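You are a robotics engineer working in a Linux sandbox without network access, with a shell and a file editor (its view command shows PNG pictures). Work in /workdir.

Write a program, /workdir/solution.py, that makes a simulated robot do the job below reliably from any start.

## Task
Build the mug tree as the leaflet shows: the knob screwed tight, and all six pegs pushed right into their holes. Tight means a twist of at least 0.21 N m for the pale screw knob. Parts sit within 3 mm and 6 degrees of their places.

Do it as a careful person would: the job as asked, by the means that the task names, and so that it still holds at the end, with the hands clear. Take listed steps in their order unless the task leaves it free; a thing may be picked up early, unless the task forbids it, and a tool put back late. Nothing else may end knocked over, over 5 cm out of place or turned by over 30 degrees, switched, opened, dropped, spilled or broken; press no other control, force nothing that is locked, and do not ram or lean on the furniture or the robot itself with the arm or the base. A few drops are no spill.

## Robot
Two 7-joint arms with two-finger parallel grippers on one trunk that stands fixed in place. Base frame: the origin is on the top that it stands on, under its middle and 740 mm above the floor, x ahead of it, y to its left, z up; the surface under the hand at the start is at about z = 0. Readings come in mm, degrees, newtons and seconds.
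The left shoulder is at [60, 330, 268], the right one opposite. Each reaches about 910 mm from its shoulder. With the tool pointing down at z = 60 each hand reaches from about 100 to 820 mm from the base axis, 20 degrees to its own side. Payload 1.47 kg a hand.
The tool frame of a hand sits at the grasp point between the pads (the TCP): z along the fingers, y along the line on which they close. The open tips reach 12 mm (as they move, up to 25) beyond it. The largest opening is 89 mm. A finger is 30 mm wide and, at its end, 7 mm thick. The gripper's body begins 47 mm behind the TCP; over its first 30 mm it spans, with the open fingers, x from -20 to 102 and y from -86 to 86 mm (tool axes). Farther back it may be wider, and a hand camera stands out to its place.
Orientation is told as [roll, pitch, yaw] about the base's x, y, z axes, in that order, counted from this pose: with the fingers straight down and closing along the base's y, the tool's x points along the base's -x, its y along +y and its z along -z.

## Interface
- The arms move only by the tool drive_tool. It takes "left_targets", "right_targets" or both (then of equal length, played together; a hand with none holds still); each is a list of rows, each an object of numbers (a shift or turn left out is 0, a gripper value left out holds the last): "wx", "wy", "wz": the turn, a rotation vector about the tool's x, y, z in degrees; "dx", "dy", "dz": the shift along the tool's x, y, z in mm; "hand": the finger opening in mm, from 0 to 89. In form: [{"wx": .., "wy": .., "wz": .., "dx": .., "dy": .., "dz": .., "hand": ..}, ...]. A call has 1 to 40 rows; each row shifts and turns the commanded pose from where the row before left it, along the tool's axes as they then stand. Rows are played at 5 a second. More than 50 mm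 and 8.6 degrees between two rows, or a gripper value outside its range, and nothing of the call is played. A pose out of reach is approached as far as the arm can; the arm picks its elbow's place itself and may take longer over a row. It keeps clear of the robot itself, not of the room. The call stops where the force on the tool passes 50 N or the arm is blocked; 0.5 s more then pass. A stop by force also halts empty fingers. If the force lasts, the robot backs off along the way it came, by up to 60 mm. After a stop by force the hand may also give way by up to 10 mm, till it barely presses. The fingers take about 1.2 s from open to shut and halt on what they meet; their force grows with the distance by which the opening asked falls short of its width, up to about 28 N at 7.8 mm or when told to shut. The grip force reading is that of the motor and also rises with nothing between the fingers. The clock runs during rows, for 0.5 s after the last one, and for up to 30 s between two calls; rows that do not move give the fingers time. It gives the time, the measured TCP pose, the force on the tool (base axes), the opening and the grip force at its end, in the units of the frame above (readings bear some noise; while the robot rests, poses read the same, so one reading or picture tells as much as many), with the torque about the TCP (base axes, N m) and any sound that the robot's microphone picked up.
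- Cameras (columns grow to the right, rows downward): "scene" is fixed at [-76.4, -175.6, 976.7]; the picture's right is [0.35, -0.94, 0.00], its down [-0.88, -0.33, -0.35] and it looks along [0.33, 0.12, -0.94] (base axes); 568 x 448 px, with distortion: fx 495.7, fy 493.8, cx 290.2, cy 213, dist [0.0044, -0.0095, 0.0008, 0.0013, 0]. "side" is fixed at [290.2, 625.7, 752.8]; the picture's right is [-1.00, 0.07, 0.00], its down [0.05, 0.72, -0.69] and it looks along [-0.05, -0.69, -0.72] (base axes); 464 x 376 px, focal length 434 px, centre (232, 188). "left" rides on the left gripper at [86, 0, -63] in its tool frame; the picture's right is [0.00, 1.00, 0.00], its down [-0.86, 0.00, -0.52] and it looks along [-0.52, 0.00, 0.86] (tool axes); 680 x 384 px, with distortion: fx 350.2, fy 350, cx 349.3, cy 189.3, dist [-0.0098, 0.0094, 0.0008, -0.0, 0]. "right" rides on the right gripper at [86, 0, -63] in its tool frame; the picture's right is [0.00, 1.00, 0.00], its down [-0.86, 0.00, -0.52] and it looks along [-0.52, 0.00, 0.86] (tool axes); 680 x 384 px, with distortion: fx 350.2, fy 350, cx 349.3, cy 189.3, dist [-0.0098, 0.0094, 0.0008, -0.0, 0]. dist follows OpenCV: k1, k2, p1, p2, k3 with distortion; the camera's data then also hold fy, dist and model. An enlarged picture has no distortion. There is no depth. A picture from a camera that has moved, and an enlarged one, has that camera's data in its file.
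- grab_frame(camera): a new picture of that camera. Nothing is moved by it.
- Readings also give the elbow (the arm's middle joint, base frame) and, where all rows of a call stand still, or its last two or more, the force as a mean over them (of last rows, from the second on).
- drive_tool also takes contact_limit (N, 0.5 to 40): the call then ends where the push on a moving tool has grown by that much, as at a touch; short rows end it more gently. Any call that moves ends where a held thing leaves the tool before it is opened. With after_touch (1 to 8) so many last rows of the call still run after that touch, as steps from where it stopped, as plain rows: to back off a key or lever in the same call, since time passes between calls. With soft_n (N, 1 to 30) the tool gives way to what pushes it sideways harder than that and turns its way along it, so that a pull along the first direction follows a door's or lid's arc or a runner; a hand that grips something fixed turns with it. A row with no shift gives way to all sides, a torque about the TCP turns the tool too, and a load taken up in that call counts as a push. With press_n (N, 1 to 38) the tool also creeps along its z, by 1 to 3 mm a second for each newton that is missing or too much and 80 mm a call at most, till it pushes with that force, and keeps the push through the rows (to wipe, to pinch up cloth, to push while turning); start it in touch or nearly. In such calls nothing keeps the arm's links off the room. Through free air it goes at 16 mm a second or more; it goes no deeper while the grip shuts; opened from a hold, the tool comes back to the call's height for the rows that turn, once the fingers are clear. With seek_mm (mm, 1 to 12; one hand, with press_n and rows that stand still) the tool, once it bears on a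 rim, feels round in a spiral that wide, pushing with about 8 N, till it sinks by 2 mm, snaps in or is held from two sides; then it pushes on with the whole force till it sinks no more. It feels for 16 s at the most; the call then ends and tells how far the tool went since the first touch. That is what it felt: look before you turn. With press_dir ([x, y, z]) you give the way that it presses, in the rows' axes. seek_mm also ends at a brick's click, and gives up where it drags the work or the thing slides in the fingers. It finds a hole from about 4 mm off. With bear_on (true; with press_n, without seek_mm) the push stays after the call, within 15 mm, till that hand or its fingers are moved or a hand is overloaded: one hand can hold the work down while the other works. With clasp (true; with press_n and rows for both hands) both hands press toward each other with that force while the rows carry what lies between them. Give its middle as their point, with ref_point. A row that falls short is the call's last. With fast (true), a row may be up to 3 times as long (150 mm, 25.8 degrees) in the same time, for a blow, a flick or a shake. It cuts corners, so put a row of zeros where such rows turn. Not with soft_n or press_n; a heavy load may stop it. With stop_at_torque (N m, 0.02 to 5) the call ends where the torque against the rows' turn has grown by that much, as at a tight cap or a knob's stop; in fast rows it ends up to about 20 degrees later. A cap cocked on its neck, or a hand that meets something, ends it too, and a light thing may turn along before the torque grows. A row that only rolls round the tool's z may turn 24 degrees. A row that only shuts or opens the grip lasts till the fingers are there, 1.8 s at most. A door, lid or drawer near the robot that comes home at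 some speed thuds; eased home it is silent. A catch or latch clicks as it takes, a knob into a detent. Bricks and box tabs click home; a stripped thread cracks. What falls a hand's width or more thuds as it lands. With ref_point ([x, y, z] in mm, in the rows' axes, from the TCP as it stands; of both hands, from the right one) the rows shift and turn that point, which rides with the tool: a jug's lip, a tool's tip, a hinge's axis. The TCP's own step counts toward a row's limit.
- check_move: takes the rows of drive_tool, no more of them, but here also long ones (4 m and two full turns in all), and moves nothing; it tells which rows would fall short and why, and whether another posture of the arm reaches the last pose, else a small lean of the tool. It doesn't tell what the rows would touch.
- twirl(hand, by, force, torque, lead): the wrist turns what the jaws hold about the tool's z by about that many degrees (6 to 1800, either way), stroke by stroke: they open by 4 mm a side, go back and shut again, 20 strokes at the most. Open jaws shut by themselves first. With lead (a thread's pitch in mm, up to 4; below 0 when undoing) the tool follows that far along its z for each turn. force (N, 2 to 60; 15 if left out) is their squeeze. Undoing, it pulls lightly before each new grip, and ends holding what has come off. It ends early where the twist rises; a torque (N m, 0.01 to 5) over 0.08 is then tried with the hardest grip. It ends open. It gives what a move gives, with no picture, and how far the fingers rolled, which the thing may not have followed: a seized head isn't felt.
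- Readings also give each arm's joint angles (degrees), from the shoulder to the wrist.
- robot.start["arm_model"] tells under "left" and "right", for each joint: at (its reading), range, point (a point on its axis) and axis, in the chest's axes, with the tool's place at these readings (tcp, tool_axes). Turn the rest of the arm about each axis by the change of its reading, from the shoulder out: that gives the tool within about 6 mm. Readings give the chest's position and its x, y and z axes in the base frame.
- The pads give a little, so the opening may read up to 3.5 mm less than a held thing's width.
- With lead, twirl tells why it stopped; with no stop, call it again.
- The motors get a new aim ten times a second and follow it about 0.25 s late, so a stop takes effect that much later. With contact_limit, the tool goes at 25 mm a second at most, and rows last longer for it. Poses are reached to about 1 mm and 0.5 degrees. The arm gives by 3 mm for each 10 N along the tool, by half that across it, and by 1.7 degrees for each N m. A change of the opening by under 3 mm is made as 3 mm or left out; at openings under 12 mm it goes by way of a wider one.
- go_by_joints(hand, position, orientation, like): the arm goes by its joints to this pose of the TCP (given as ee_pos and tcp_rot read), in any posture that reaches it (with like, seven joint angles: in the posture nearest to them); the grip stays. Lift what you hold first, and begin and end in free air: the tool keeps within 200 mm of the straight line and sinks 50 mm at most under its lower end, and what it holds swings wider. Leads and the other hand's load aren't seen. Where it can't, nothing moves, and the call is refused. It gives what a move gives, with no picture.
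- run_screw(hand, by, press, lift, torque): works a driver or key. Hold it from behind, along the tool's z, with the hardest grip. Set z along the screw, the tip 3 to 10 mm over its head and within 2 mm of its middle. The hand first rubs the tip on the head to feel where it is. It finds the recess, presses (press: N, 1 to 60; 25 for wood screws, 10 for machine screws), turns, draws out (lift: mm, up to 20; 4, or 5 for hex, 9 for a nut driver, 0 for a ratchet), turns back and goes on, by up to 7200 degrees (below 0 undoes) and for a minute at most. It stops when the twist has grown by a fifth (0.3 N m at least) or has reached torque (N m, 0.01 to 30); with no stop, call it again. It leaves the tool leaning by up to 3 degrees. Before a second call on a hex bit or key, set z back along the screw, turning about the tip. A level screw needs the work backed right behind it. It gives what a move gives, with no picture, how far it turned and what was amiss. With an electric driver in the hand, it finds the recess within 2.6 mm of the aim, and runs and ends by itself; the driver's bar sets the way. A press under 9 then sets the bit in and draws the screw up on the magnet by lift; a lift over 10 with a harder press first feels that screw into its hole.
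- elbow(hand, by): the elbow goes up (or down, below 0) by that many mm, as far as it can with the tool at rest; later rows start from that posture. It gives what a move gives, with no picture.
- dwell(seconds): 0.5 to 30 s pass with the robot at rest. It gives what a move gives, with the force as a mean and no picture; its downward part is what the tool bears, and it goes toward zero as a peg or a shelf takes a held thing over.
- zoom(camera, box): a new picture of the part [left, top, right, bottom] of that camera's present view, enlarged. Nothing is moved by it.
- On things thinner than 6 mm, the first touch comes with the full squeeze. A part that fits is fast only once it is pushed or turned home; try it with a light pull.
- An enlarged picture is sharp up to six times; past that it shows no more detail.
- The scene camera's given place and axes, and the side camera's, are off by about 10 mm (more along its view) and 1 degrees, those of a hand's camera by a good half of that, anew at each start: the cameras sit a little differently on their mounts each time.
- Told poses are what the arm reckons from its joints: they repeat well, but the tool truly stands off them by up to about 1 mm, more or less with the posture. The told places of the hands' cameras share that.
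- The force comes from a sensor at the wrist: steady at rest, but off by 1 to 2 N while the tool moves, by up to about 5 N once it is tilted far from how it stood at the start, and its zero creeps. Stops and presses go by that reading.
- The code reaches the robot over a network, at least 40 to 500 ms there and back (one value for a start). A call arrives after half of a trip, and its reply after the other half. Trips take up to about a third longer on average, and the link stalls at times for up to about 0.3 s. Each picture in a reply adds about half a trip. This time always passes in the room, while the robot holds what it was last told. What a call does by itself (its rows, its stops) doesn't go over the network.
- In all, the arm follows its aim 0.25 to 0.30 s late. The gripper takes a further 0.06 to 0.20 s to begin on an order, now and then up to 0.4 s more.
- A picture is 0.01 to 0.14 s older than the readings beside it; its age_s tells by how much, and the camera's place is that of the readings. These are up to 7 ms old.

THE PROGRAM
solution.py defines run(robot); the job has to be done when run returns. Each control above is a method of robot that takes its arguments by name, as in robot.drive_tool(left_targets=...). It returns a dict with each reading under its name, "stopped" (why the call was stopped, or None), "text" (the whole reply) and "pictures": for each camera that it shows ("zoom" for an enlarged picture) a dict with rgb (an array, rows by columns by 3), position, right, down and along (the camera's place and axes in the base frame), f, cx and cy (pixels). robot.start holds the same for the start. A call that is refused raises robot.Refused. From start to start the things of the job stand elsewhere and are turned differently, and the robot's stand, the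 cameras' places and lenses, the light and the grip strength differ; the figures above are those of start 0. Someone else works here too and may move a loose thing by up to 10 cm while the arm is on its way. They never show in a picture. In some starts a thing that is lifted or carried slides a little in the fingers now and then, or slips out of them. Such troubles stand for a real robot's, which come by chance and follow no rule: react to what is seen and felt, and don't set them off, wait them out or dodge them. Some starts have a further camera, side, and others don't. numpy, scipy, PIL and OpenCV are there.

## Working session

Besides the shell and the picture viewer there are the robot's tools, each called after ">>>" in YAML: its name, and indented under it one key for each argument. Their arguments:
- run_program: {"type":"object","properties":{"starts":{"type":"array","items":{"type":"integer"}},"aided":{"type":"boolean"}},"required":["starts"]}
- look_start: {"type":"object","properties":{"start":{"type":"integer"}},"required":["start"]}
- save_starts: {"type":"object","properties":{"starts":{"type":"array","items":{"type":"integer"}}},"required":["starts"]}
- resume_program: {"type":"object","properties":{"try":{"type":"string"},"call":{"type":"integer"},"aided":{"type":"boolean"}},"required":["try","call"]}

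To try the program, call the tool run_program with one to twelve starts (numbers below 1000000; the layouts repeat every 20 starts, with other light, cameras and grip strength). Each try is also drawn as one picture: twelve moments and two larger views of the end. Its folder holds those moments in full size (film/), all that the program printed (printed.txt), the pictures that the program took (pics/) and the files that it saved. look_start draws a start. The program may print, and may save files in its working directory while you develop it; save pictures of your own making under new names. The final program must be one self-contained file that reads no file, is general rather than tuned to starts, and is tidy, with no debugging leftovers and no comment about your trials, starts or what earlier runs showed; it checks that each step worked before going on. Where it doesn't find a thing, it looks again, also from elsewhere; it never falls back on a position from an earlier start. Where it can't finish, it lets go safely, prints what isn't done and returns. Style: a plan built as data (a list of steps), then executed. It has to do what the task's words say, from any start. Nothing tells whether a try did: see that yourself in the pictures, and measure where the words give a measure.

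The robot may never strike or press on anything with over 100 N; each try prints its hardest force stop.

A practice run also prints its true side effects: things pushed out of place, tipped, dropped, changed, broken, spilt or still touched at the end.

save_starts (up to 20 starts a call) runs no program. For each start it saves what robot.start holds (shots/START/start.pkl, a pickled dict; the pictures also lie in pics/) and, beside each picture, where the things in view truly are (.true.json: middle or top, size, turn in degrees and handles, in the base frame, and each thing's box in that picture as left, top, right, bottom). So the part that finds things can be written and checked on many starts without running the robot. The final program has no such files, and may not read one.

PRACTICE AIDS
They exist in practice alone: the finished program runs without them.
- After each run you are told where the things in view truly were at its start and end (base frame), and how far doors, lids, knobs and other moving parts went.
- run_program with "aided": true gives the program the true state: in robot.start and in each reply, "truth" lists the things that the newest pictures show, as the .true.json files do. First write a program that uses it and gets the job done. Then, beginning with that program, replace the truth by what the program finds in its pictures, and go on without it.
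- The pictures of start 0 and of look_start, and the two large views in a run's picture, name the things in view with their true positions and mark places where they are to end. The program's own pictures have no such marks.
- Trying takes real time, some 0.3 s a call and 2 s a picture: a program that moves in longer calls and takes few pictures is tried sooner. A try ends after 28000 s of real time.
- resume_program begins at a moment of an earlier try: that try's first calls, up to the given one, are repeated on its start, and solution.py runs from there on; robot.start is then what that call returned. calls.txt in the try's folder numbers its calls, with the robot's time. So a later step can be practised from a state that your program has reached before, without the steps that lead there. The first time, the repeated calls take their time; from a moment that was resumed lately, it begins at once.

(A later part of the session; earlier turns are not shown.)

View /workdir/dev/scenes0.png

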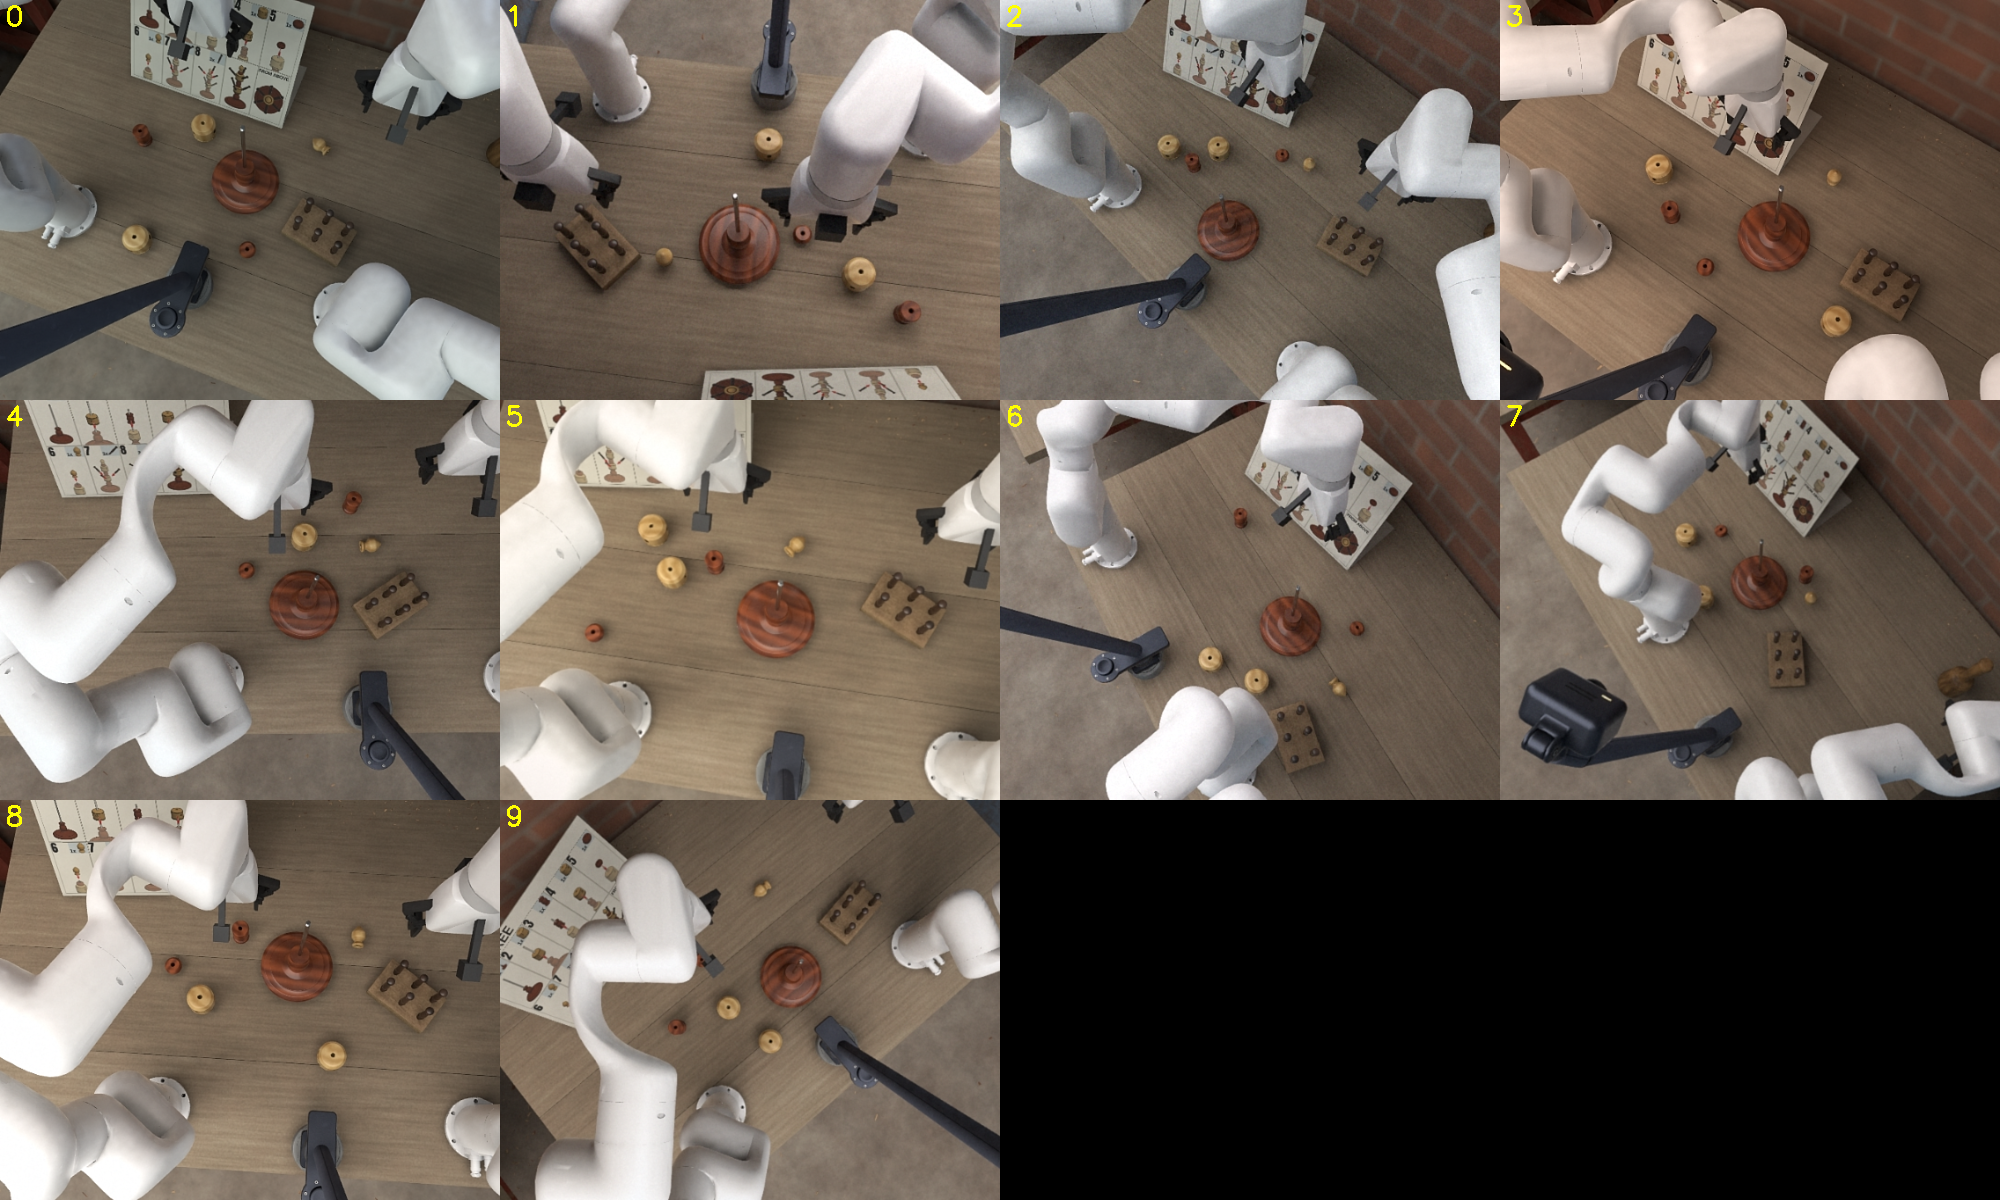

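View /workdir/dev/scenes1.png

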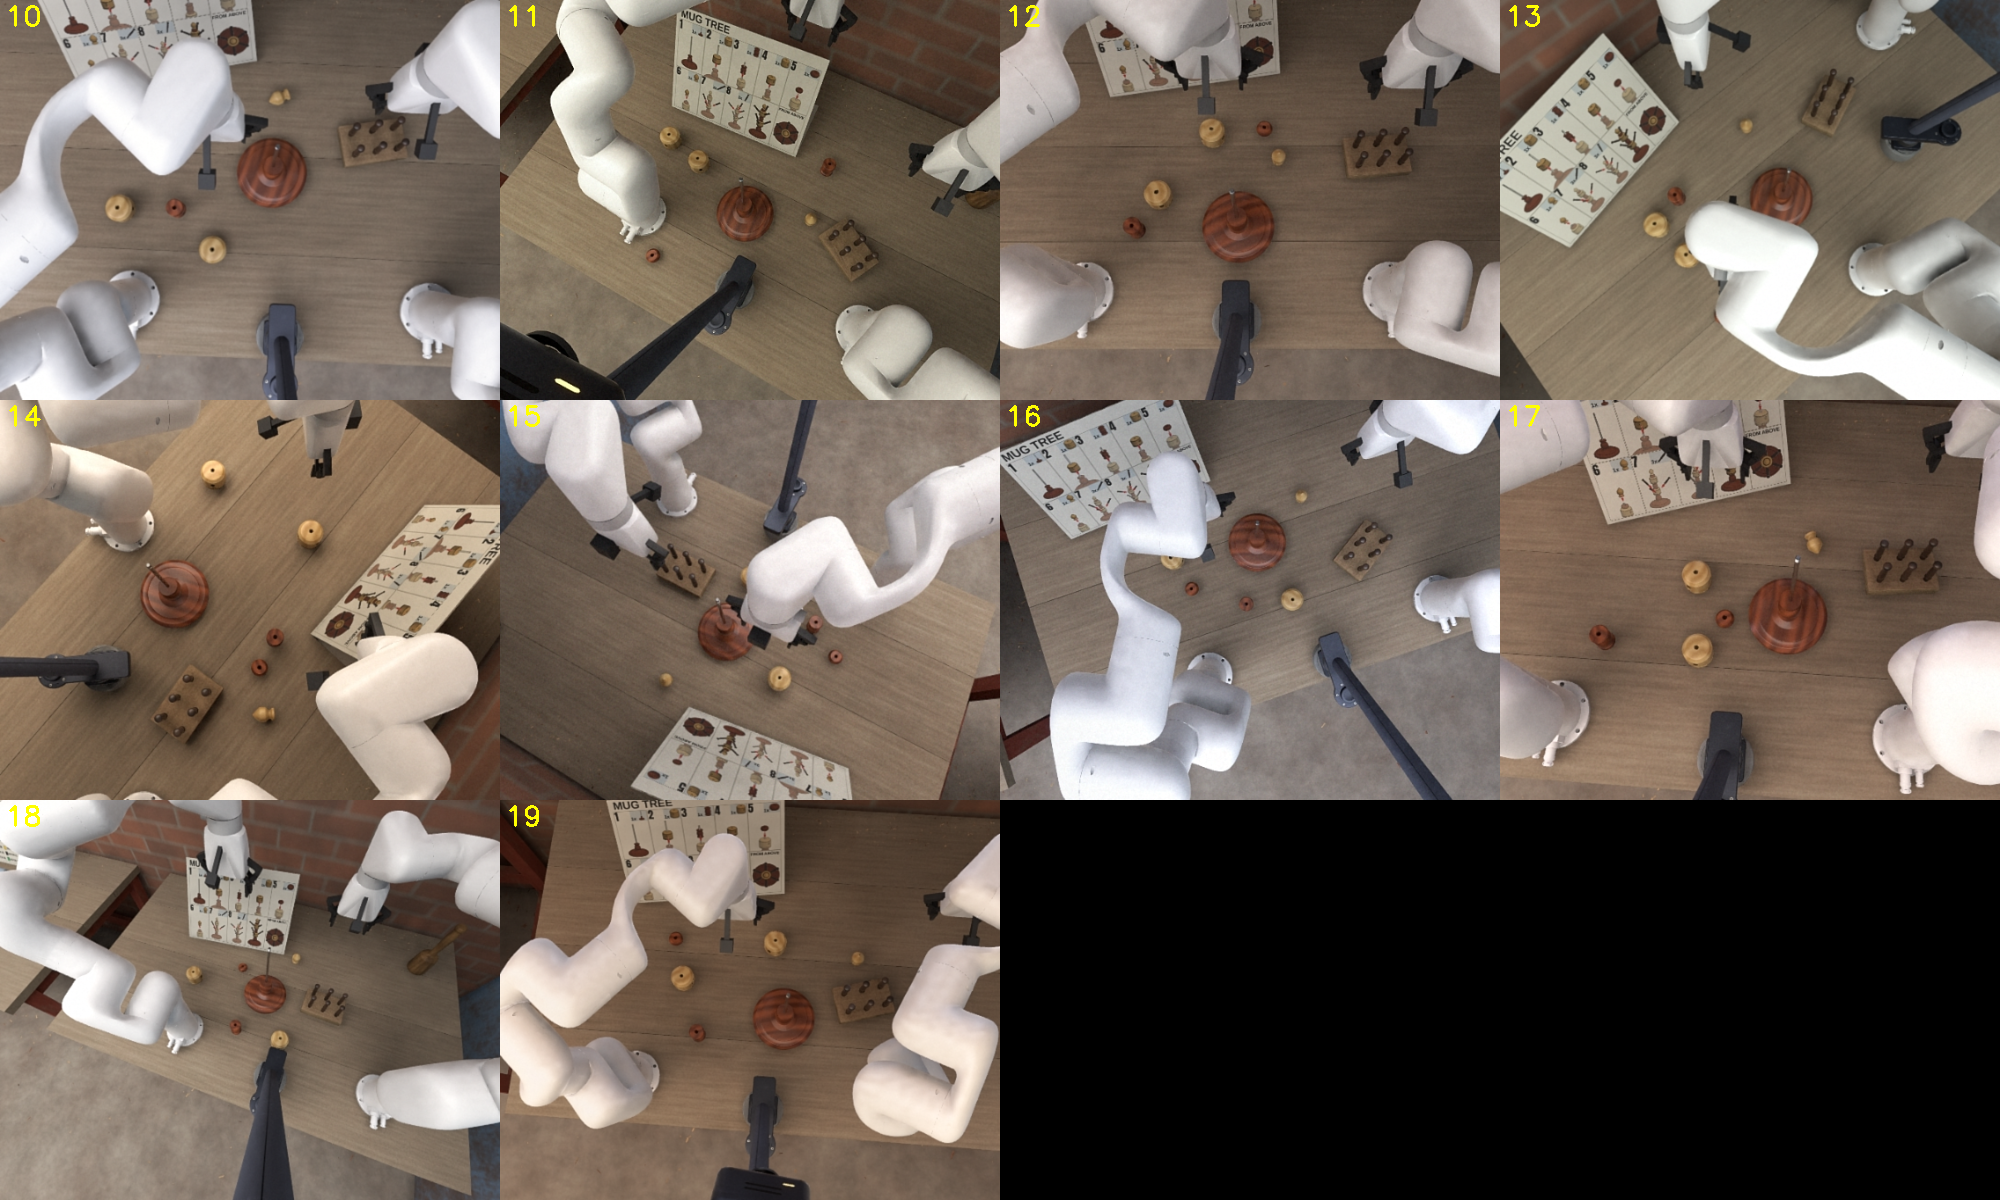

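```bash
cd /workdir; cat > dev/base.py <<'E'
import numpy as np, cv2, pickle, json
from scipy.spatial.transform import Rotation as Rot
R0=np.diag([-1.,1.,-1.])
def rpy2R(a): return Rot.from_euler('xyz',a,degrees=True).as_matrix()@R0
def R2rpy(R): return Rot.from_matrix(R@R0).as_euler('xyz',degrees=True)
class Bot:
    def __init__(s,robot):
        s.r=robot; s.last=robot.start
    def pose(s,h): return np.array(s.last[h+'_ee_pos'],float),rpy2R(s.last[h+'_tcp_rot'])
    def rows(s,p,R,p1,R1,step=40,ang=8,hand=None):
        rv=Rot.from_matrix(R.T@R1).as_rotvec(degrees=True)
        n=max(1,int(np.ceil(max(np.linalg.norm(p1-p)/step,np.linalg.norm(rv)/ang))))
        out=[]
        for i in range(n):
            Ri=R@Rot.from_rotvec(rv*i/n,degrees=True).as_matrix()
            d=Ri.T@(p1-p)/n
            row=dict(dx=d[0],dy=d[1],dz=d[2],wx=rv[0]/n,wy=rv[1]/n,wz=rv[2]/n)
            if hand is not None: row['hand']=hand
            out.append({k:float(v) for k,v in row.items()})
        return out
    def move(s,h,p1,R1=None,step=40,ang=8,hand=None,**kw):
        p,R=s.pose(h)
        if R1 is None: R1=R
        rows=s.rows(p,R,np.array(p1,float),R1,step,ang,hand)
        while rows:
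            s.last=s.r.drive_tool(**{h+'_targets':rows[:40]},**kw); rows=rows[40:]
        p,R=s.pose(h)
        print('move',h,np.round(p1,1),'err',np.round(p-p1,1),np.round(Rot.from_matrix(R.T@R1).magnitude()*57.3,2),s.last['stopped'],s.last[h+'_joint angles'])
        return s.last
def save(name,pic):
    cv2.imwrite(name+'.png',pic['rgb'][:,:,::-1])
    pickle.dump(pic,open(name+'.pkl','wb'))
E
cat dev/base.py > solution.py; cat >> solution.py <<'E'
def run(robot):
    b=Bot(robot)
    print([m for m in dir(robot) if not m.startswith('_')])
    print(robot.start.get('truth'))
    r=b.move('left',[400,143,360],rpy2R([0,-22,0]))
    print(r['text']); print(r.keys(), r['pictures'].keys())
    r=robot.grab_frame(camera='left'); print(r['text'],r.keys())
    for i,box in enumerate([[120,0,580,384],[120,0,350,190],[340,0,580,190],[120,170,350,384],[340,170,580,384]]):
        r=robot.zoom(camera='left',box=box); print(r['text'], {k:(v.shape if k=='rgb' else v) for k,v in r['pictures']['zoom'].items()})
    for box in [[240,130,330,245],[315,215,410,305],[345,145,385,185],[130,245,180,295]]:
        r=robot.zoom(camera='scene',box=box)
    for box in [[180,100,270,240],[160,230,205,275],[205,285,240,330],[215,100,265,170],[270,165,300,195]]:
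        r=robot.zoom(camera='side',box=box)
    r=robot.zoom(camera='right',box=[405,85,470,140])
E
```

```text
(no output)
```

>>> run_program:
  starts: [0]
  aided: true

```text
start 0: the program ran to its end; ended at 5 s after 17 calls; force stops 0; side effects: none; picture: runs/002_start0/film.png
truly, at the start (base frame, mm): mug tree foot middle [268.0, -29.0, 141.0], turned -87.0 degrees; pale peg hub middle [356.0, 112.0, 25.0], turned -93.0 degrees; dark mug peg middle [196.0, -177.0, 56.0], turned 77.0 degrees; dark mug peg middle [185.0, -223.0, 56.0], turned 77.0 degrees; dark mug peg middle [174.0, -270.0, 56.0], turned 77.0 degrees; pale peg hub middle [50.0, 147.0, 25.0], turned -61.0 degrees; dark mug peg middle [242.0, -188.0, 56.0], turned 77.0 degrees; dark mug peg middle [231.0, -235.0, 56.0], turned 77.0 degrees; dark mug peg middle [220.0, -281.0, 56.0], turned 77.0 degrees; long red spacer middle [286.0, 244.0, 26.0], turned -155.0 degrees; short red collar middle [116.0, -91.0, 10.0], turned -6.0 degrees; pale screw knob middle [414.0, -169.0, 16.0], turned -115.0 degrees; mug tree leaflet middle [531.0, 143.0, 133.0], turned -91.0 degrees; peg block middle [208.0, -229.0, 14.0], turned -103.0 degrees; round mallet middle [545.0, -590.0, 120.0], turned 90.0 degrees
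truly, at the end (base frame, mm): mug tree foot middle [268.0, -29.0, 141.0], turned -87.0 degrees; pale peg hub middle [356.0, 112.0, 25.0], turned -93.0 degrees; dark mug peg middle [196.0, -177.0, 56.0], turned 77.0 degrees; dark mug peg middle [185.0, -223.0, 56.0], turned 77.0 degrees; dark mug peg middle [174.0, -270.0, 56.0], turned 77.0 degrees; pale peg hub middle [50.0, 147.0, 25.0], turned -61.0 degrees; dark mug peg middle [242.0, -188.0, 56.0], turned 77.0 degrees; dark mug peg middle [231.0, -235.0, 56.0], turned 77.0 degrees; dark mug peg middle [220.0, -281.0, 56.0], turned 77.0 degrees; long red spacer middle [286.0, 244.0, 26.0], turned -155.0 degrees; short red collar middle [116.0, -91.0, 10.0], turned -6.0 degrees; pale screw knob middle [414.0, -169.0, 16.0], turned -115.0 degrees; mug tree leaflet middle [531.0, 143.0, 133.0], turned -91.0 degrees; peg block middle [208.0, -229.0, 14.0], turned -103.0 degrees; round mallet middle [545.0, -590.0, 120.0], turned 90.0 degrees
ht_ee_pos: [373.1, -273.4, 309.5]
right_tcp_rot: [0.1, -0.1, 0.0]
right_contact_force: [0.0, 0.1, -0.1]
right_ft_torque: [-0.01, 0.0, 0.01]
right_opening: 88.8
right_gripper_force: 0.1
right_joint angles: [71.1, -47.6, -41.3, 130.6, -29.2, 88.9, -139.0]
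right_elbow: [31.0, -521.1, 495.0]
left joints allow a turn about the tool's z of: [70.0, -360.0]
chest position: [0.1, -0.0, 268.0]
chest axes: [[1.0, 0.0001, 0.0], [-0.0001, 1.0, 0.0], [0.0, 0.0, 1.0]]
dict_keys(['stopped', 'text', 'clock', 'left_ee_pos', 'left_tcp_rot', 'left_contact_force', 'left_ft_torque', 'left_opening', 'left_gripper_force', 'left_joint angles', 'left_elbow', 'right_ee_pos', 'right_tcp_rot', 'right_contact_force', 'right_ft_torque', 'right_opening', 'right_gripper_force', 'right_joint angles', 'right_elbow', "left joints allow a turn about the tool's z of", 'chest position', 'chest axes', 'truth', 'pictures']) dict_keys([])
taken dict_keys(['stopped', 'text', 'taken', 'truth', 'pictures'])
1.00 times; it has an f, cx and cy of its own {'position': array([296.5, 142.9, 386.8]), 'right': array([-9.e-04,  1.e+00, -6.e-04]), 'down': array([0.6015, 0.001 , 0.7989]), 'along': array([ 7.989e-01,  3.000e-04, -6.015e-01]), 'f': 350.0, 'cx': 339.2, 'cy': 189.9, 'age_s': 0.047, 'rgb': (385, 680, 3)}
2.02 times; it has an f, cx and cy of its own {'position': array([296.5, 142.8, 386.8]), 'right': array([-9.e-04,  1.e+00, -6.e-04]), 'down': array([0.6016, 0.001 , 0.7988]), 'along': array([ 7.988e-01,  3.000e-04, -6.016e-01]), 'f': 706.4, 'cx': 571.2, 'cy': 383.4, 'age_s': 0.048, 'rgb': (385, 680, 3)}
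2.02 times; it has an f, cx and cy of its own {'position': array([296.5, 142.8, 386.8]), 'right': array([-9.e-04,  1.e+00, -6.e-04]), 'down': array([0.6017, 0.001 , 0.7988]), 'along': array([ 7.988e-01,  3.000e-04, -6.017e-01]), 'f': 706.4, 'cx': 116.0, 'cy': 383.4, 'age_s': 0.049, 'rgb': (385, 680, 3)}
1.80 times; it has an f, cx and cy of its own {'position': array([296.5, 142.8, 386.8]), 'right': array([-8.e-04,  1.e+00, -6.e-04]), 'down': array([0.6017, 0.0009, 0.7987]), 'along': array([ 7.987e-01,  3.000e-04, -6.017e-01]), 'f': 628.7, 'cx': 545.7, 'cy': 34.8, 'age_s': 0.03, 'rgb': (385, 680, 3)}
1.80 times; it has an f, cx and cy of its own {'position': array([296.5, 142.8, 386.8]), 'right': array([-8.e-04,  1.e+00, -6.e-04]), 'down': array([0.6017, 0.0009, 0.7987]), 'along': array([ 7.987e-01,  2.000e-04, -6.017e-01]), 'f': 628.7, 'cx': 140.7, 'cy': 34.8, 'age_s': 0.021, 'rgb': (385, 680, 3)}
```

```bash
cd /workdir; ls -R runs | head -80; head -c 1500 runs/002_start0/printed.txt; cat runs/002_start0/calls.txt | cut -c1-200
```

```text
runs:
002_start0

runs/002_start0:
calls.txt
film
film.png
pics
printed.txt
solution.py

runs/002_start0/film:
00_0s.png
01_0s.png
02_0s.png
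03_0s.png
04_0s.png
05_0s.png
06_5s.png
07_5s.png
08_5s.png
09_5s.png
10_5s.png
11_5s.png

runs/002_start0/pics:
000_left.json
000_left.png
000_right.json
000_right.png
000_scene.json
000_scene.png
000_side.json
000_side.png
002_left.json
002_left.png
003_zoom.json
003_zoom.png
004_zoom.json
004_zoom.png
005_zoom.json
005_zoom.png
006_zoom.json
006_zoom.png
007_zoom.json
007_zoom.png
008_zoom.json
008_zoom.png
009_zoom.json
009_zoom.png
010_zoom.json
010_zoom.png
011_zoom.json
011_zoom.png
012_zoom.json
012_zoom.png
013_zoom.json
013_zoom.png
014_zoom.json
014_zoom.png
015_zoom.json
015_zoom.png
016_zoom.json
016_zoom.png
017_zoom.json
017_zoom.png
['Refused', 'start']
[{'name': 'mug tree foot', 'centre': [268.0, -29.0, 141.0], 'size': [160.0, 160.0, 281.0], 'yaw': -87.0, 'tilt': 0, 'foot_top_z': [0.0, 281.0]}, {'name': 'pale peg hub', 'centre': [356.0, 112.0, 25.0], 'size': [58.0, 58.0, 50.0], 'yaw': -93.0, 'tilt': 0, 'foot_top_z': [0.0, 50.0]}, {'name': 'dark mug peg', 'centre': [196.0, -177.0, 56.0], 'size': [17.0, 17.0, 95.0], 'yaw': 77.0, 'tilt': 0, 'foot_top_z': [8.0, 103.0]}, {'name': 'dark mug peg', 'centre': [185.0, -223.0, 56.0], 'size': [17.0, 17.0, 95.0], 'yaw': 77.0, 'tilt': 0, 'foot_top_z': [8.0, 103.0]}, {'name': 'dark mug peg', 'centre': [174.0, -270.0, 56.0], 'size': [17.0, 17.0, 95.0], 'yaw': 77.0, 'tilt': 0, 'foot_top_z': [8.0, 103.0]}, {'name': 'pale peg hub', 'centre': [50.0, 147.0, 25.0], 'size': [58.0, 58.0, 50.0], 'yaw': -61.0, 'tilt': 0, 'foot_top_z': [0.0, 50.0]}, {'name': 'dark mug peg', 'centre': [242.0, -188.0, 56.0], 'size': [17.0, 17.0, 95.0], 'yaw': 77.0, 'tilt': 0, 'foot_top_z': [8.0, 103.0]}, {'name': 'dark mug peg', 'centre': [231.0, -235.0, 56.0], 'size': [17.0, 17.0, 95.0], 'yaw': 77.0, 'tilt': 0, 'foot_top_z': [8.0, 103.0]}, {'name':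 'dark mug peg', 'centre': [220.0, -281.0, 56.0], 'size': [17.0, 17.0, 95.0], 'yaw': 77.0, 'tilt': 0, 'foot_top_z': [8.0, 103.0]}, {'name': 'long red spacer', 'centre': [286.0, 244.0, 26.0], 'size': [36.0, 36.0, 52.0], 'yaw': -155.0, 'tilt': 0, 'foot_top_z': [0.0, 52.0]}, {'name': 'short red collar', 'centre': [116.0, -91.0, 10.0], 'size': [36.0, 36.0, 21 1.4 s drive_tool
2 1.6 s grab_frame
3 1.8 s zoom
4 1.9 s zoom
5 2.1 s zoom
6 2.3 s zoom
7 2.5 s zoom
8 2.7 s zoom
9 2.9 s zoom
10 3.1 s zoom
11 3.3 s zoom
12 3.4 s zoom
13 3.7 s zoom
14 3.9 s zoom
15 4.1 s zoom
16 4.2 s zoom
17 4.4 s zoom
```

```bash
cd /workdir; python3 -c "
import cv2,numpy as np
d='runs/002_start0/pics/'
r=lambda i:cv2.imread(d+'%03d_zoom.png'%i)
ims=[cv2.rotate(r(i),cv2.ROTATE_180) for i in (7,6,5,4)]
cv2.imwrite('dev/a.png',np.vstack([np.hstack(ims[:2]),np.hstack(ims[2:])]))
ims=[cv2.resize(r(i),(500,400)) for i in range(8,18)]
ims+=[ims[0]*0]*2
cv2.imwrite('dev/b.png',np.vstack([np.hstack(ims[k*4:k*4+4]) for k in range(3)]))
"
```

```text
(no output)
```

View /workdir/dev/a.png

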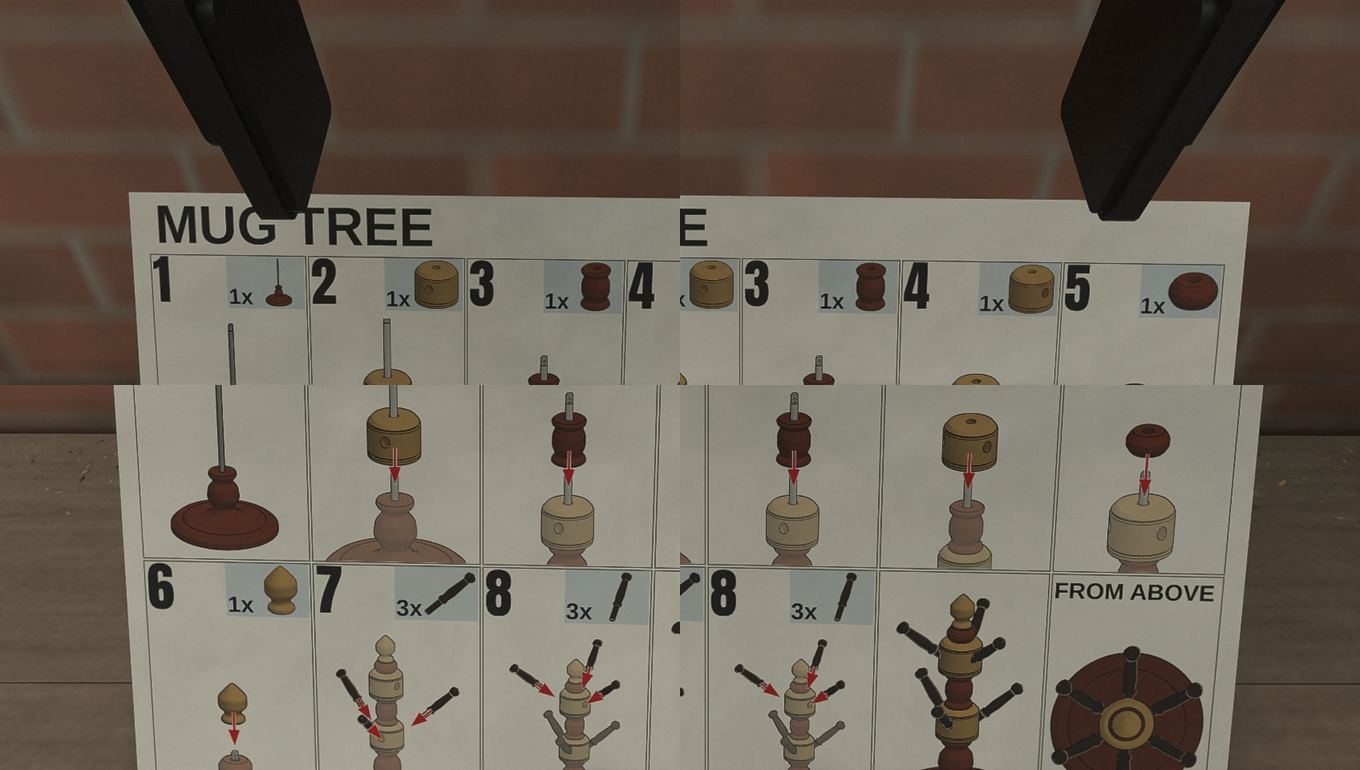

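View /workdir/dev/b.png

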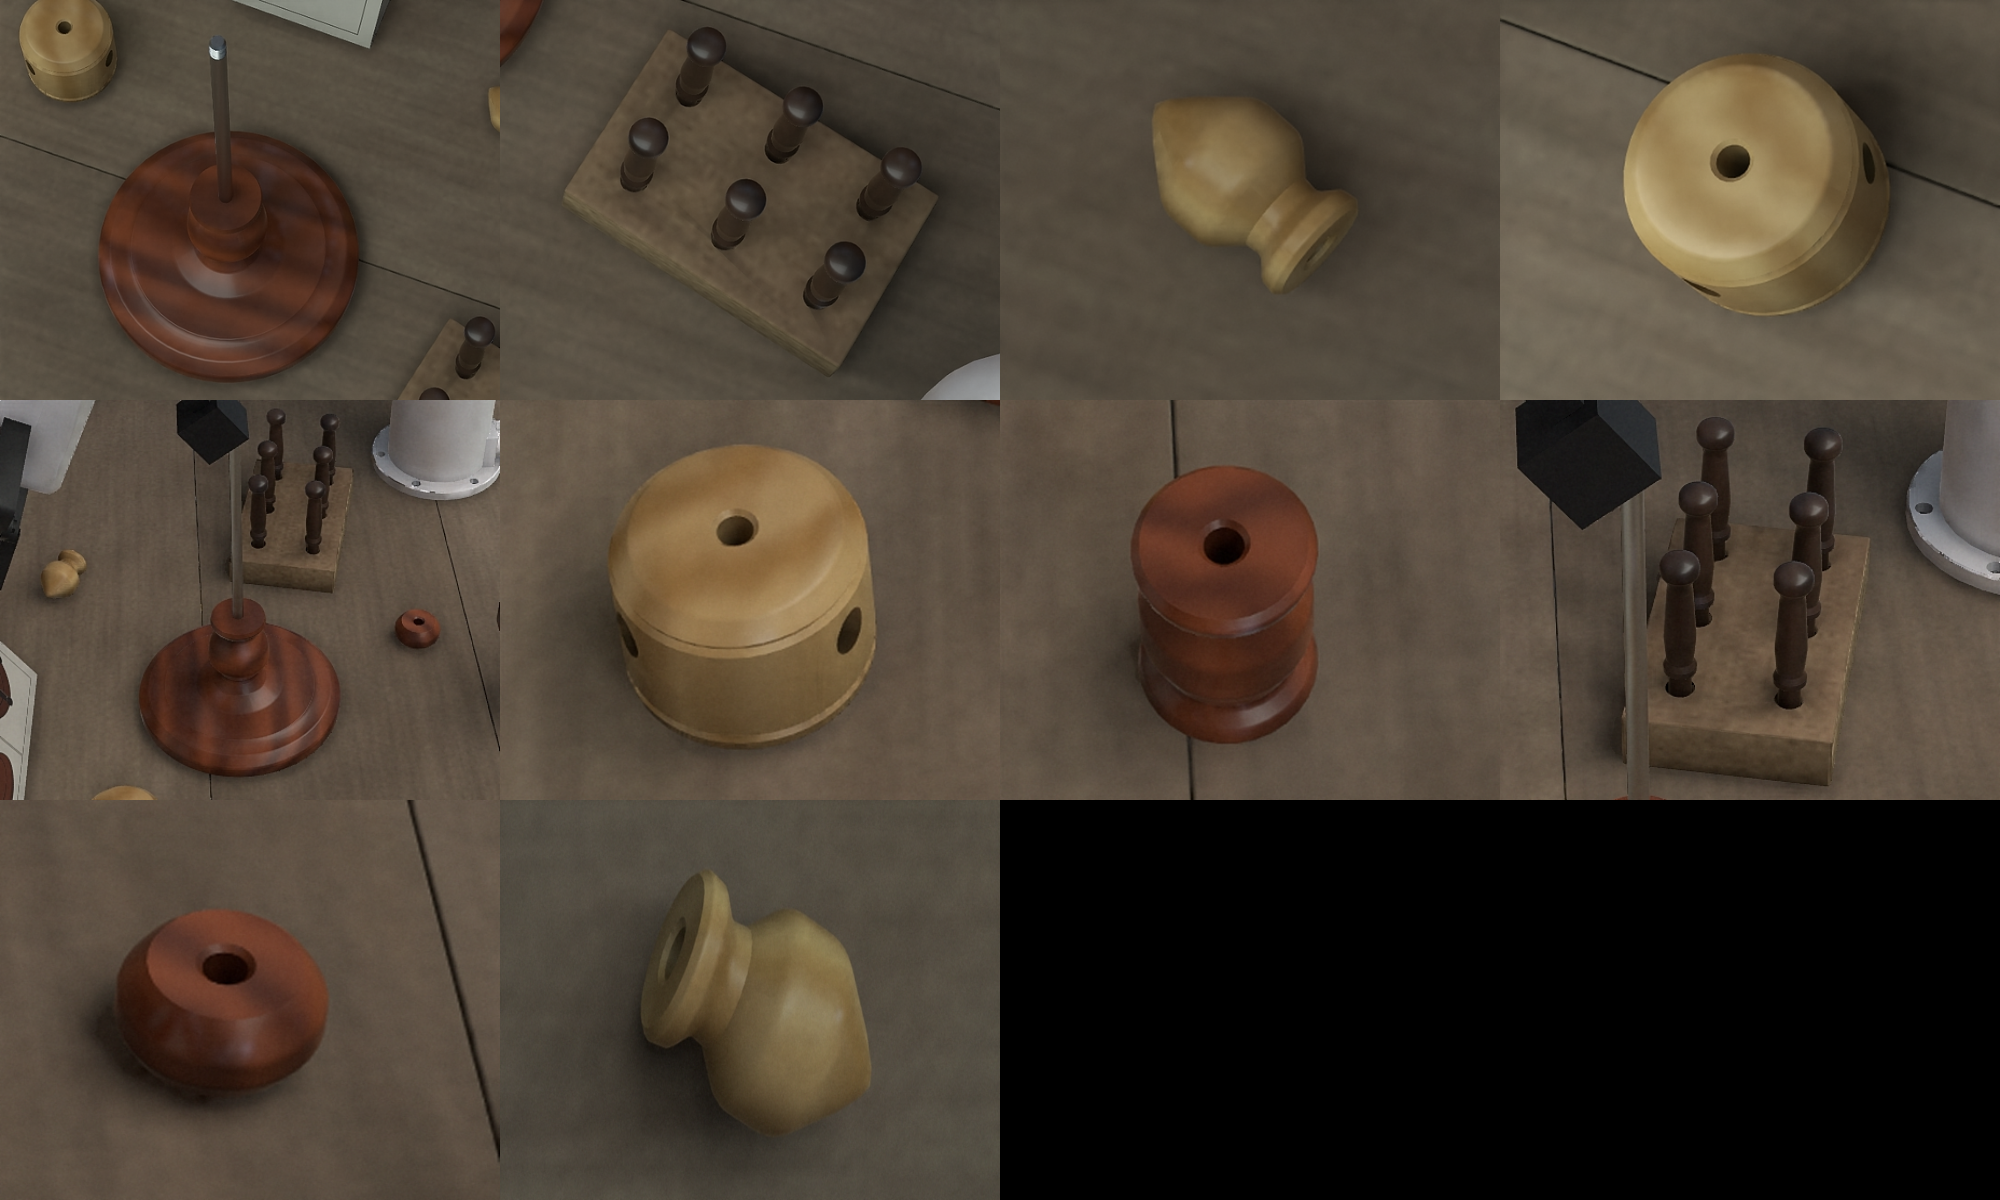

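```bash
cd /workdir
cat >> dev/base.py <<'E'
CAMP=np.array([86.,0,-63]); CAMA=np.array([-0.5183,0,0.8552])
def ori(yaw,tilt=0):
    "tilt>0: camera side down"
    return Rot.from_euler('z',yaw,degrees=True).as_matrix()@Rot.from_euler('y',-tilt,degrees=True).as_matrix()@R0
def viewpose(P,d,R): return np.array(P,float)-R@(CAMP+d*CAMA)
def proj(pic,P):
    v=np.atleast_2d(P)-pic['position']; z=v@pic['along']
    return np.c_[pic['cx']+pic['f']*(v@pic['right'])/z,pic['cy']+pic['f']*(v@pic['down'])/z]
E
cat dev/base.py > solution.py; cat >> solution.py <<'E'
import time
def run(robot):
    b=Bot(robot); t0=time.time()
    def shot(h,name,box=None):
        r=robot.grab_frame(camera=h) if box is None else robot.zoom(camera=h,box=box)
        pic=list(r['pictures'].values())[0]; pic['state']={k:v for k,v in b.last.items() if k.startswith(h)}
        pickle.dump(pic,open(name+'.pkl','wb')); print(name,round(time.time()-t0,1),b.last['clock'])
    b.move('right',[330,-400,380],ori(0))
    k=0
    for yaw,tilt,d in [(0,0,380),(0,-25,380),(0,12,400),(45,0,380),(90,0,380),(90,-25,380),(135,-15,400),(180,-10,400),(90,-15,430),(30,-15,400)]:
        R=ori(yaw,tilt); p=viewpose([350,200,0],d+70,R); p[2]=max(p[2],340)
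        b.move('left',p,R); shot('left','cal%d'%k); k+=1
    print(b.last['text'])
    r=robot.check_move(left_targets=[dict(wz=200),dict(dx=-500)]); print(r)
    for o in (89,70,50,30,12,0):
        b.last=robot.drive_tool(left_targets=[dict(hand=o)]); print(o,b.last['left_opening'],b.last['left_gripper_force'],b.last['clock'])
        shot('left','fing%d'%o); shot('left','fingz%d'%o,[170,184,524,384])
    b.move('left',[300,150,360],ori(90,0),hand=89)
    b.move('right',[330,-200,330],ori(0,45))
    r=robot.go_by_joints(hand='right',position=[330,-200,300],orientation=list(R2rpy(ori(90,50)))); print(r['text']); b.last=r
    shot('right','hand_a')
    b.move('left',[300,150,360],ori(0,0)); shot('right','hand_b')
    b.move('left',[300,150,360],ori(0,0),hand=30); b.move('left',[300,150,360],ori(0,0),hand=30); shot('right','hand_c')
    b.move('left',[300,150,360],ori(90,0),hand=30); shot('right','hand_d')
E
```

```text
(no output)
```

>>> run_program:
  starts: [0]

```text
start 0: the program ran to its end; ended at 55 s after 51 calls; force stops 0; side effects: none; picture: runs/003_start0/film.png
truly, at the start (base frame, mm): mug tree foot middle [268.0, -29.0, 141.0], turned -87.0 degrees; pale peg hub middle [356.0, 112.0, 25.0], turned -93.0 degrees; dark mug peg middle [196.0, -177.0, 56.0], turned 77.0 degrees; dark mug peg middle [185.0, -223.0, 56.0], turned 77.0 degrees; dark mug peg middle [174.0, -270.0, 56.0], turned 77.0 degrees; pale peg hub middle [50.0, 147.0, 25.0], turned -61.0 degrees; dark mug peg middle [242.0, -188.0, 56.0], turned 77.0 degrees; dark mug peg middle [231.0, -235.0, 56.0], turned 77.0 degrees; dark mug peg middle [220.0, -281.0, 56.0], turned 77.0 degrees; long red spacer middle [286.0, 244.0, 26.0], turned -155.0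 degrees; short red collar middle [116.0, -91.0, 10.0], turned -6.0 degrees; pale screw knob middle [414.0, -169.0, 16.0], turned -115.0 degrees; mug tree leaflet middle [531.0, 143.0, 133.0], turned -91.0 degrees; peg block middle [208.0, -229.0, 14.0], turned -103.0 degrees; round mallet middle [545.0, -590.0, 120.0], turned 90.0 degrees
truly, at the end (base frame, mm): mug tree foot middle [268.0, -29.0, 141.0], turned -87.0 degrees; pale peg hub middle [356.0, 112.0, 25.0], turned -93.0 degrees; dark mug peg middle [196.0, -177.0, 56.0], turned 77.0 degrees; dark mug peg middle [185.0, -223.0, 56.0], turned 77.0 degrees; dark mug peg middle [174.0, -270.0, 56.0], turned 77.0 degrees; pale peg hub middle [50.0, 147.0, 25.0], turned -61.0 degrees; dark mug peg middle [242.0, -188.0, 56.0], turned 77.0 degrees; dark mug peg middle [231.0, -235.0, 56.0], turned 77.0 degrees; dark mug peg middle [220.0, -281.0, 56.0], turned 77.0 degrees; long red spacer middle [286.0, 244.0, 26.0], turned -155.0 degrees; short red collar middle [116.0, -91.0, 10.0], turned -6.0 degrees; pale screw knob middle [414.0, -169.0, 16.0], turned -115.0 degrees; peg block middle [208.0, -229.0, 14.0], turned -103.0 degrees; mug tree leaflet middle [531.0, 143.0, 133.0], turned -91.0 degrees
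.3, 380.4]
right_tcp_rot: [0.1, -0.1, 0.0]
right_contact_force: [-0.3, 0.0, 0.1]
right_ft_torque: [0.01, -0.03, 0.0]
right_opening: 88.8
right_gripper_force: 0.1
right_joint angles: [61.5, -59.2, -36.6, 121.2, -32.7, 108.8, -151.1]
right_elbow: [-21.9, -547.1, 454.1]
left joints allow a turn about the tool's z of: [150.0, -360.0]
chest position: [0.1, -0.0, 268.0]
chest axes: [[1.0, 0.0, 0.0], [0.0, 1.0, 0.0], [0.0, 0.0, 1.0]]
{'stopped': None, 'text': 'left hand would fall short: row 1, 2 (row 1: joint 1, 7 at its end (1 is at the shoulder); short by 2.0 mm and 43.0 degrees; another posture of the arm reaches the last pose)', 'left hand would fall short': 'row 1, 2 (row 1: joint 1, 7 at its end (1 is at the shoulder); short by 2.0 mm and 43.0 degrees; another posture of the arm reaches the last pose)', 'pictures': {}}
89 88.8 0.1 28.1
fing89 63.3 28.1
fingz89 64.4 28.1
70 70.0 0.1 30.2
fing70 68.8 30.2
fingz70 69.7 30.2
50 50.1 0.1 31.8
fing50 73.2 31.8
fingz50 74.3 31.8
30 30.0 0.2 33.4
fing30 77.8 33.4
fingz30 78.8 33.4
12 12.0 0.0 35.1
fing12 82.2 35.1
fingz12 83.5 35.1
0 0.0 22.8 36.5
fing0 86.8 36.5
fingz0 87.8 36.5
move left [300 150 360] err [-0.3  0.   0.7] 0.22 None [3.9, -37.7, 21.8, 125.2, 13.2, 90.7, -68.3]
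move right [ 330 -200  330] err [ 0.   0.  -1.5] 0.35 None [59.3, -68.7, -8.1, 161.3, -48.0, 65.4, -113.0]
clock: 45.8
left_ee_pos: [299.7, 150.1, 360.7]
left_tcp_rot: [0.3, 0.0, 90.0]
left_contact_force: [0.3, 0.2, 0.1]
left_ft_torque: [-0.03, 0.05, 0.0]
left_opening: 88.8
left_gripper_force: 0.1
left_joint angles: [3.9, -37.7, 21.8, 125.2, 13.2, 90.7, -68.5]
left_elbow: [-81.2, 320.0, 529.9]
right_ee_pos: [329.8, -200.4, 299.8]
right_tcp_rot: [0.0, -49.9, 89.9]
right_contact_force: [0.0, 0.0, 0.1]
right_ft_torque: [-0.02, -0.01, 0.0]
right_opening: 88.8
right_gripper_force: 0.1
right_joint angles: [29.8, -48.3, -31.2, 152.6, 29.2, 67.3, 86.1]
right_elbow: [-91.0, -447.9, 496.0]
chest position: [0.1, -0.0, 268.0]
chest axes: [[1.0, 0.0, 0.0], [0.0, 1.0, 0.0], [0.0, 0.0, 1.0]]
hand_a 106.5 45.8
move left [300 150 360] err [ 0.1  0.4 -1.2] 0.24 None [26.4, -34.6, 7.2, 126.2, 3.9, 88.1, -147.9]
hand_b 113.0 49.0
move left [300 150 360] err [ 0.1 -0.4 -0.4] 0.22 None [26.4, -34.4, 7.3, 125.8, 3.9, 88.3, -147.6]
move left [300 150 360] err [ 0.3 -0.6  0.7] 0.22 None [26.4, -34.3, 7.3, 125.6, 3.9, 88.5, -147.6]
hand_c 118.1 51.5
move left [300 150 360] err [-0.4  0.3 -0.8] 0.41 None [3.0, -38.3, 22.2, 125.8, 13.9, 90.3, -69.1]
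hand_d 125.2 54.8
```

```bash
cd /workdir; d=$(ls -d runs/* | tail -1); ls $d; cat $d/printed.txt | cut -c1-600
```

```text
cal0.pkl
cal1.pkl
cal2.pkl
cal3.pkl
cal4.pkl
cal5.pkl
cal6.pkl
cal7.pkl
cal8.pkl
cal9.pkl
calls.txt
film
film.png
fing0.pkl
fing12.pkl
fing30.pkl
fing50.pkl
fing70.pkl
fing89.pkl
fingz0.pkl
fingz12.pkl
fingz30.pkl
fingz50.pkl
fingz70.pkl
fingz89.pkl
hand_a.pkl
hand_b.pkl
hand_c.pkl
hand_d.pkl
pics
printed.txt
solution.py
move right [ 330 -400  380] err [-0.2 -0.4  0.6] 0.28 None [61.5, -59.3, -36.5, 121.3, -32.7, 108.8, -151.0]
move left [202.8 200.  340. ] err [-0.7  0.2  0.3] 0.22 None [43.0, -56.7, -0.2, 140.5, -0.3, 96.1, -137.0]
cal0 7.7 3.6
move left [352.6 200.  353.9] err [0.3 0.1 0.2] 0.3 None [43.7, -11.1, -23.0, 106.0, 4.9, 107.6, -157.3]
cal1 13.3 6.0
move left [125.4 200.  340. ] err [ 0.7 -0.1  0.7] 0.44 None [46.0, -74.5, 13.1, 145.8, 3.8, 100.5, -128.9]
cal2 19.1 8.9
move left [245.9  95.9 340. ] err [-0.5  0.5 -0.4] 0.2 None [23.3, -38.0, 19.3, 129.6, 11.9, 86.8, -96.9]
cal3 25.9 11.7
move left [350.   52.8 340. ] err [0.1 0.2 0.4] 0.36 None [9.3, -17.9, 29.0, 114.2, 8.5, 81.4, -53.9]
cal4 31.0 13.8
move left [350.  202.6 353.9] err [ 1.1 -0.5  0.2] 0.28 None [6.6, -36.4, -0.7, 132.3, 24.5, 82.3, -87.0]
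cal5 35.8 16.2
move left [395.6 154.4 368.2] err [-0.8  0.9  0.2] 0.1 None [-6.2, -33.9, 22.0, 125.9, 20.6, 73.7, -34.9]
cal6 41.8 19.1
move left [446.3 200.  361.2] err [-0.4 -0.3 -0.3] 0.26 None [-21.3, -26.5, 32.5, 118.7, 12.9, 74.3, 7.0]
cal7 46.4 21.1
move left [350.  127.1 397. ] err [ 0.6  0.3 -0.6] 0.36 None [6.2, -29.8, 13.8, 118.3, 20.9, 86.3, -71.9]
cal8 53.5 24.4
move left [294.1 167.7 368.2] err [-0.2 -0.7 -0.3] 0.41 None [18.8, -30.6, 3.5, 121.7, 13.8, 97.7, -127.4]
cal9 58.8 27.0
clock: 27.0
left_ee_pos: [293.9, 167.0, 367.9]
left_tcp_rot: [-0.4, 14.9, 30.0]
left_contact_force: [0.0, 0.2, 0.1]
left_ft_torque: [-0.02, -0.01, 0.01]
left_opening: 88.8
left_gripper_force: 0.1
left_joint angles: [18.8, -30.6, 3.5, 121.7, 13.8, 97.7, -127.4]
left_elbow: [-39.8, 361.0, 547.0]
right_ee_pos: [329.9, -400.3, 380.4]
right_tcp_rot: [0.1, -0.1, 0.0]
right_contact_force: [-0.3, 0.0, 0.1]
right_ft_torque: [0.01, -0.03, 0.0]
right_opening: 88.8
right_gripper_force: 0.1
right_joint angles: [61.5, -59.2, -36.6, 121.2, -32.7, 108.8, -151.1]
right_elbow: [-21.9, -547.1, 454.1]
left joints allow a turn about the tool's z of: [150.0, -360.0]
chest position: [0.1, -0.0, 268.0]
chest axes: [[1.0, 0.0, 0.0], [0.0, 1.0, 0.0], [0.0, 0.0, 1.0]]
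{'stopped': None, 'text': 'left hand would fall short: row 1, 2 (row 1: joint 1, 7 at its end (1 is at the shoulder); short by 2.0 mm and 43.0 degrees; another posture of the arm reaches the last pose)', 'left hand would fall short': 'row 1, 2 (row 1: joint 1, 7 at its end (1 is at the shoulder); short by 2.0 mm and 43.0 degrees; another posture of the arm reaches the last pose)', 'pictures': {}}
89 88.8 0.1 28.1
fing89 63.3 28.1
fingz89 64.4 28.1
70 70.0 0.1 30.2
fing70 68.8 30.2
fingz70 69.7 30.2
50 50.1 0.1 31.8
fing50 73.2 31.8
fingz50 74.3 31.8
30 30.0 0.2 33.4
fing30 77.8 33.4
fingz30 78.8 33.4
12 12.0 0.0 35.1
fing12 82.2 35.1
fingz12 83.5 35.1
0 0.0 22.8 36.5
fing0 86.8 36.5
fingz0 87.8 36.5
move left [300 150 360] err [-0.3  0.   0.7] 0.22 None [3.9, -37.7, 21.8, 125.2, 13.2, 90.7, -68.3]
move right [ 330 -200  330] err [ 0.   0.  -1.5] 0.35 None [59.3, -68.7, -8.1, 161.3, -48.0, 65.4, -113.0]
clock: 45.8
left_ee_pos: [299.7, 150.1, 360.7]
left_tcp_rot: [0.3, 0.0, 90.0]
left_contact_force: [0.3, 0.2, 0.1]
left_ft_torque: [-0.03, 0.05, 0.0]
left_opening: 88.8
left_gripper_force: 0.1
left_joint angles: [3.9, -37.7, 21.8, 125.2, 13.2, 90.7, -68.5]
left_elbow: [-81.2, 320.0, 529.9]
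right_ee_pos: [329.8, -200.4, 299.8]
right_tcp_rot: [0.0, -49.9, 89.9]
right_contact_force: [0.0, 0.0, 0.1]
right_ft_torque: [-0.02, -0.01, 0.0]
right_opening: 88.8
right_gripper_force: 0.1
right_joint angles: [29.8, -48.3, -31.2, 152.6, 29.2, 67.3, 86.1]
right_elbow: [-91.0, -447.9, 496.0]
chest position: [0.1, -0.0, 268.0]
chest axes: [[1.0, 0.0, 0.0], [0.0, 1.0, 0.0], [0.0, 0.0, 1.0]]
hand_a 106.5 45.8
move left [300 150 360] err [ 0.1  0.4 -1.2] 0.24 None [26.4, -34.6, 7.2, 126.2, 3.9, 88.1, -147.9]
hand_b 113.0 49.0
move left [300 150 360] err [ 0.1 -0.4 -0.4] 0.22 None [26.4, -34.4, 7.3, 125.8, 3.9, 88.3, -147.6]
move left [300 150 360] err [ 0.3 -0.6  0.7] 0.22 None [26.4, -34.3, 7.3, 125.6, 3.9, 88.5, -147.6]
hand_c 118.1 51.5
move left [300 150 360] err [-0.4  0.3 -0.8] 0.41 None [3.0, -38.3, 22.2, 125.8, 13.9, 90.3, -69.1]
hand_d 125.2 54.8
```

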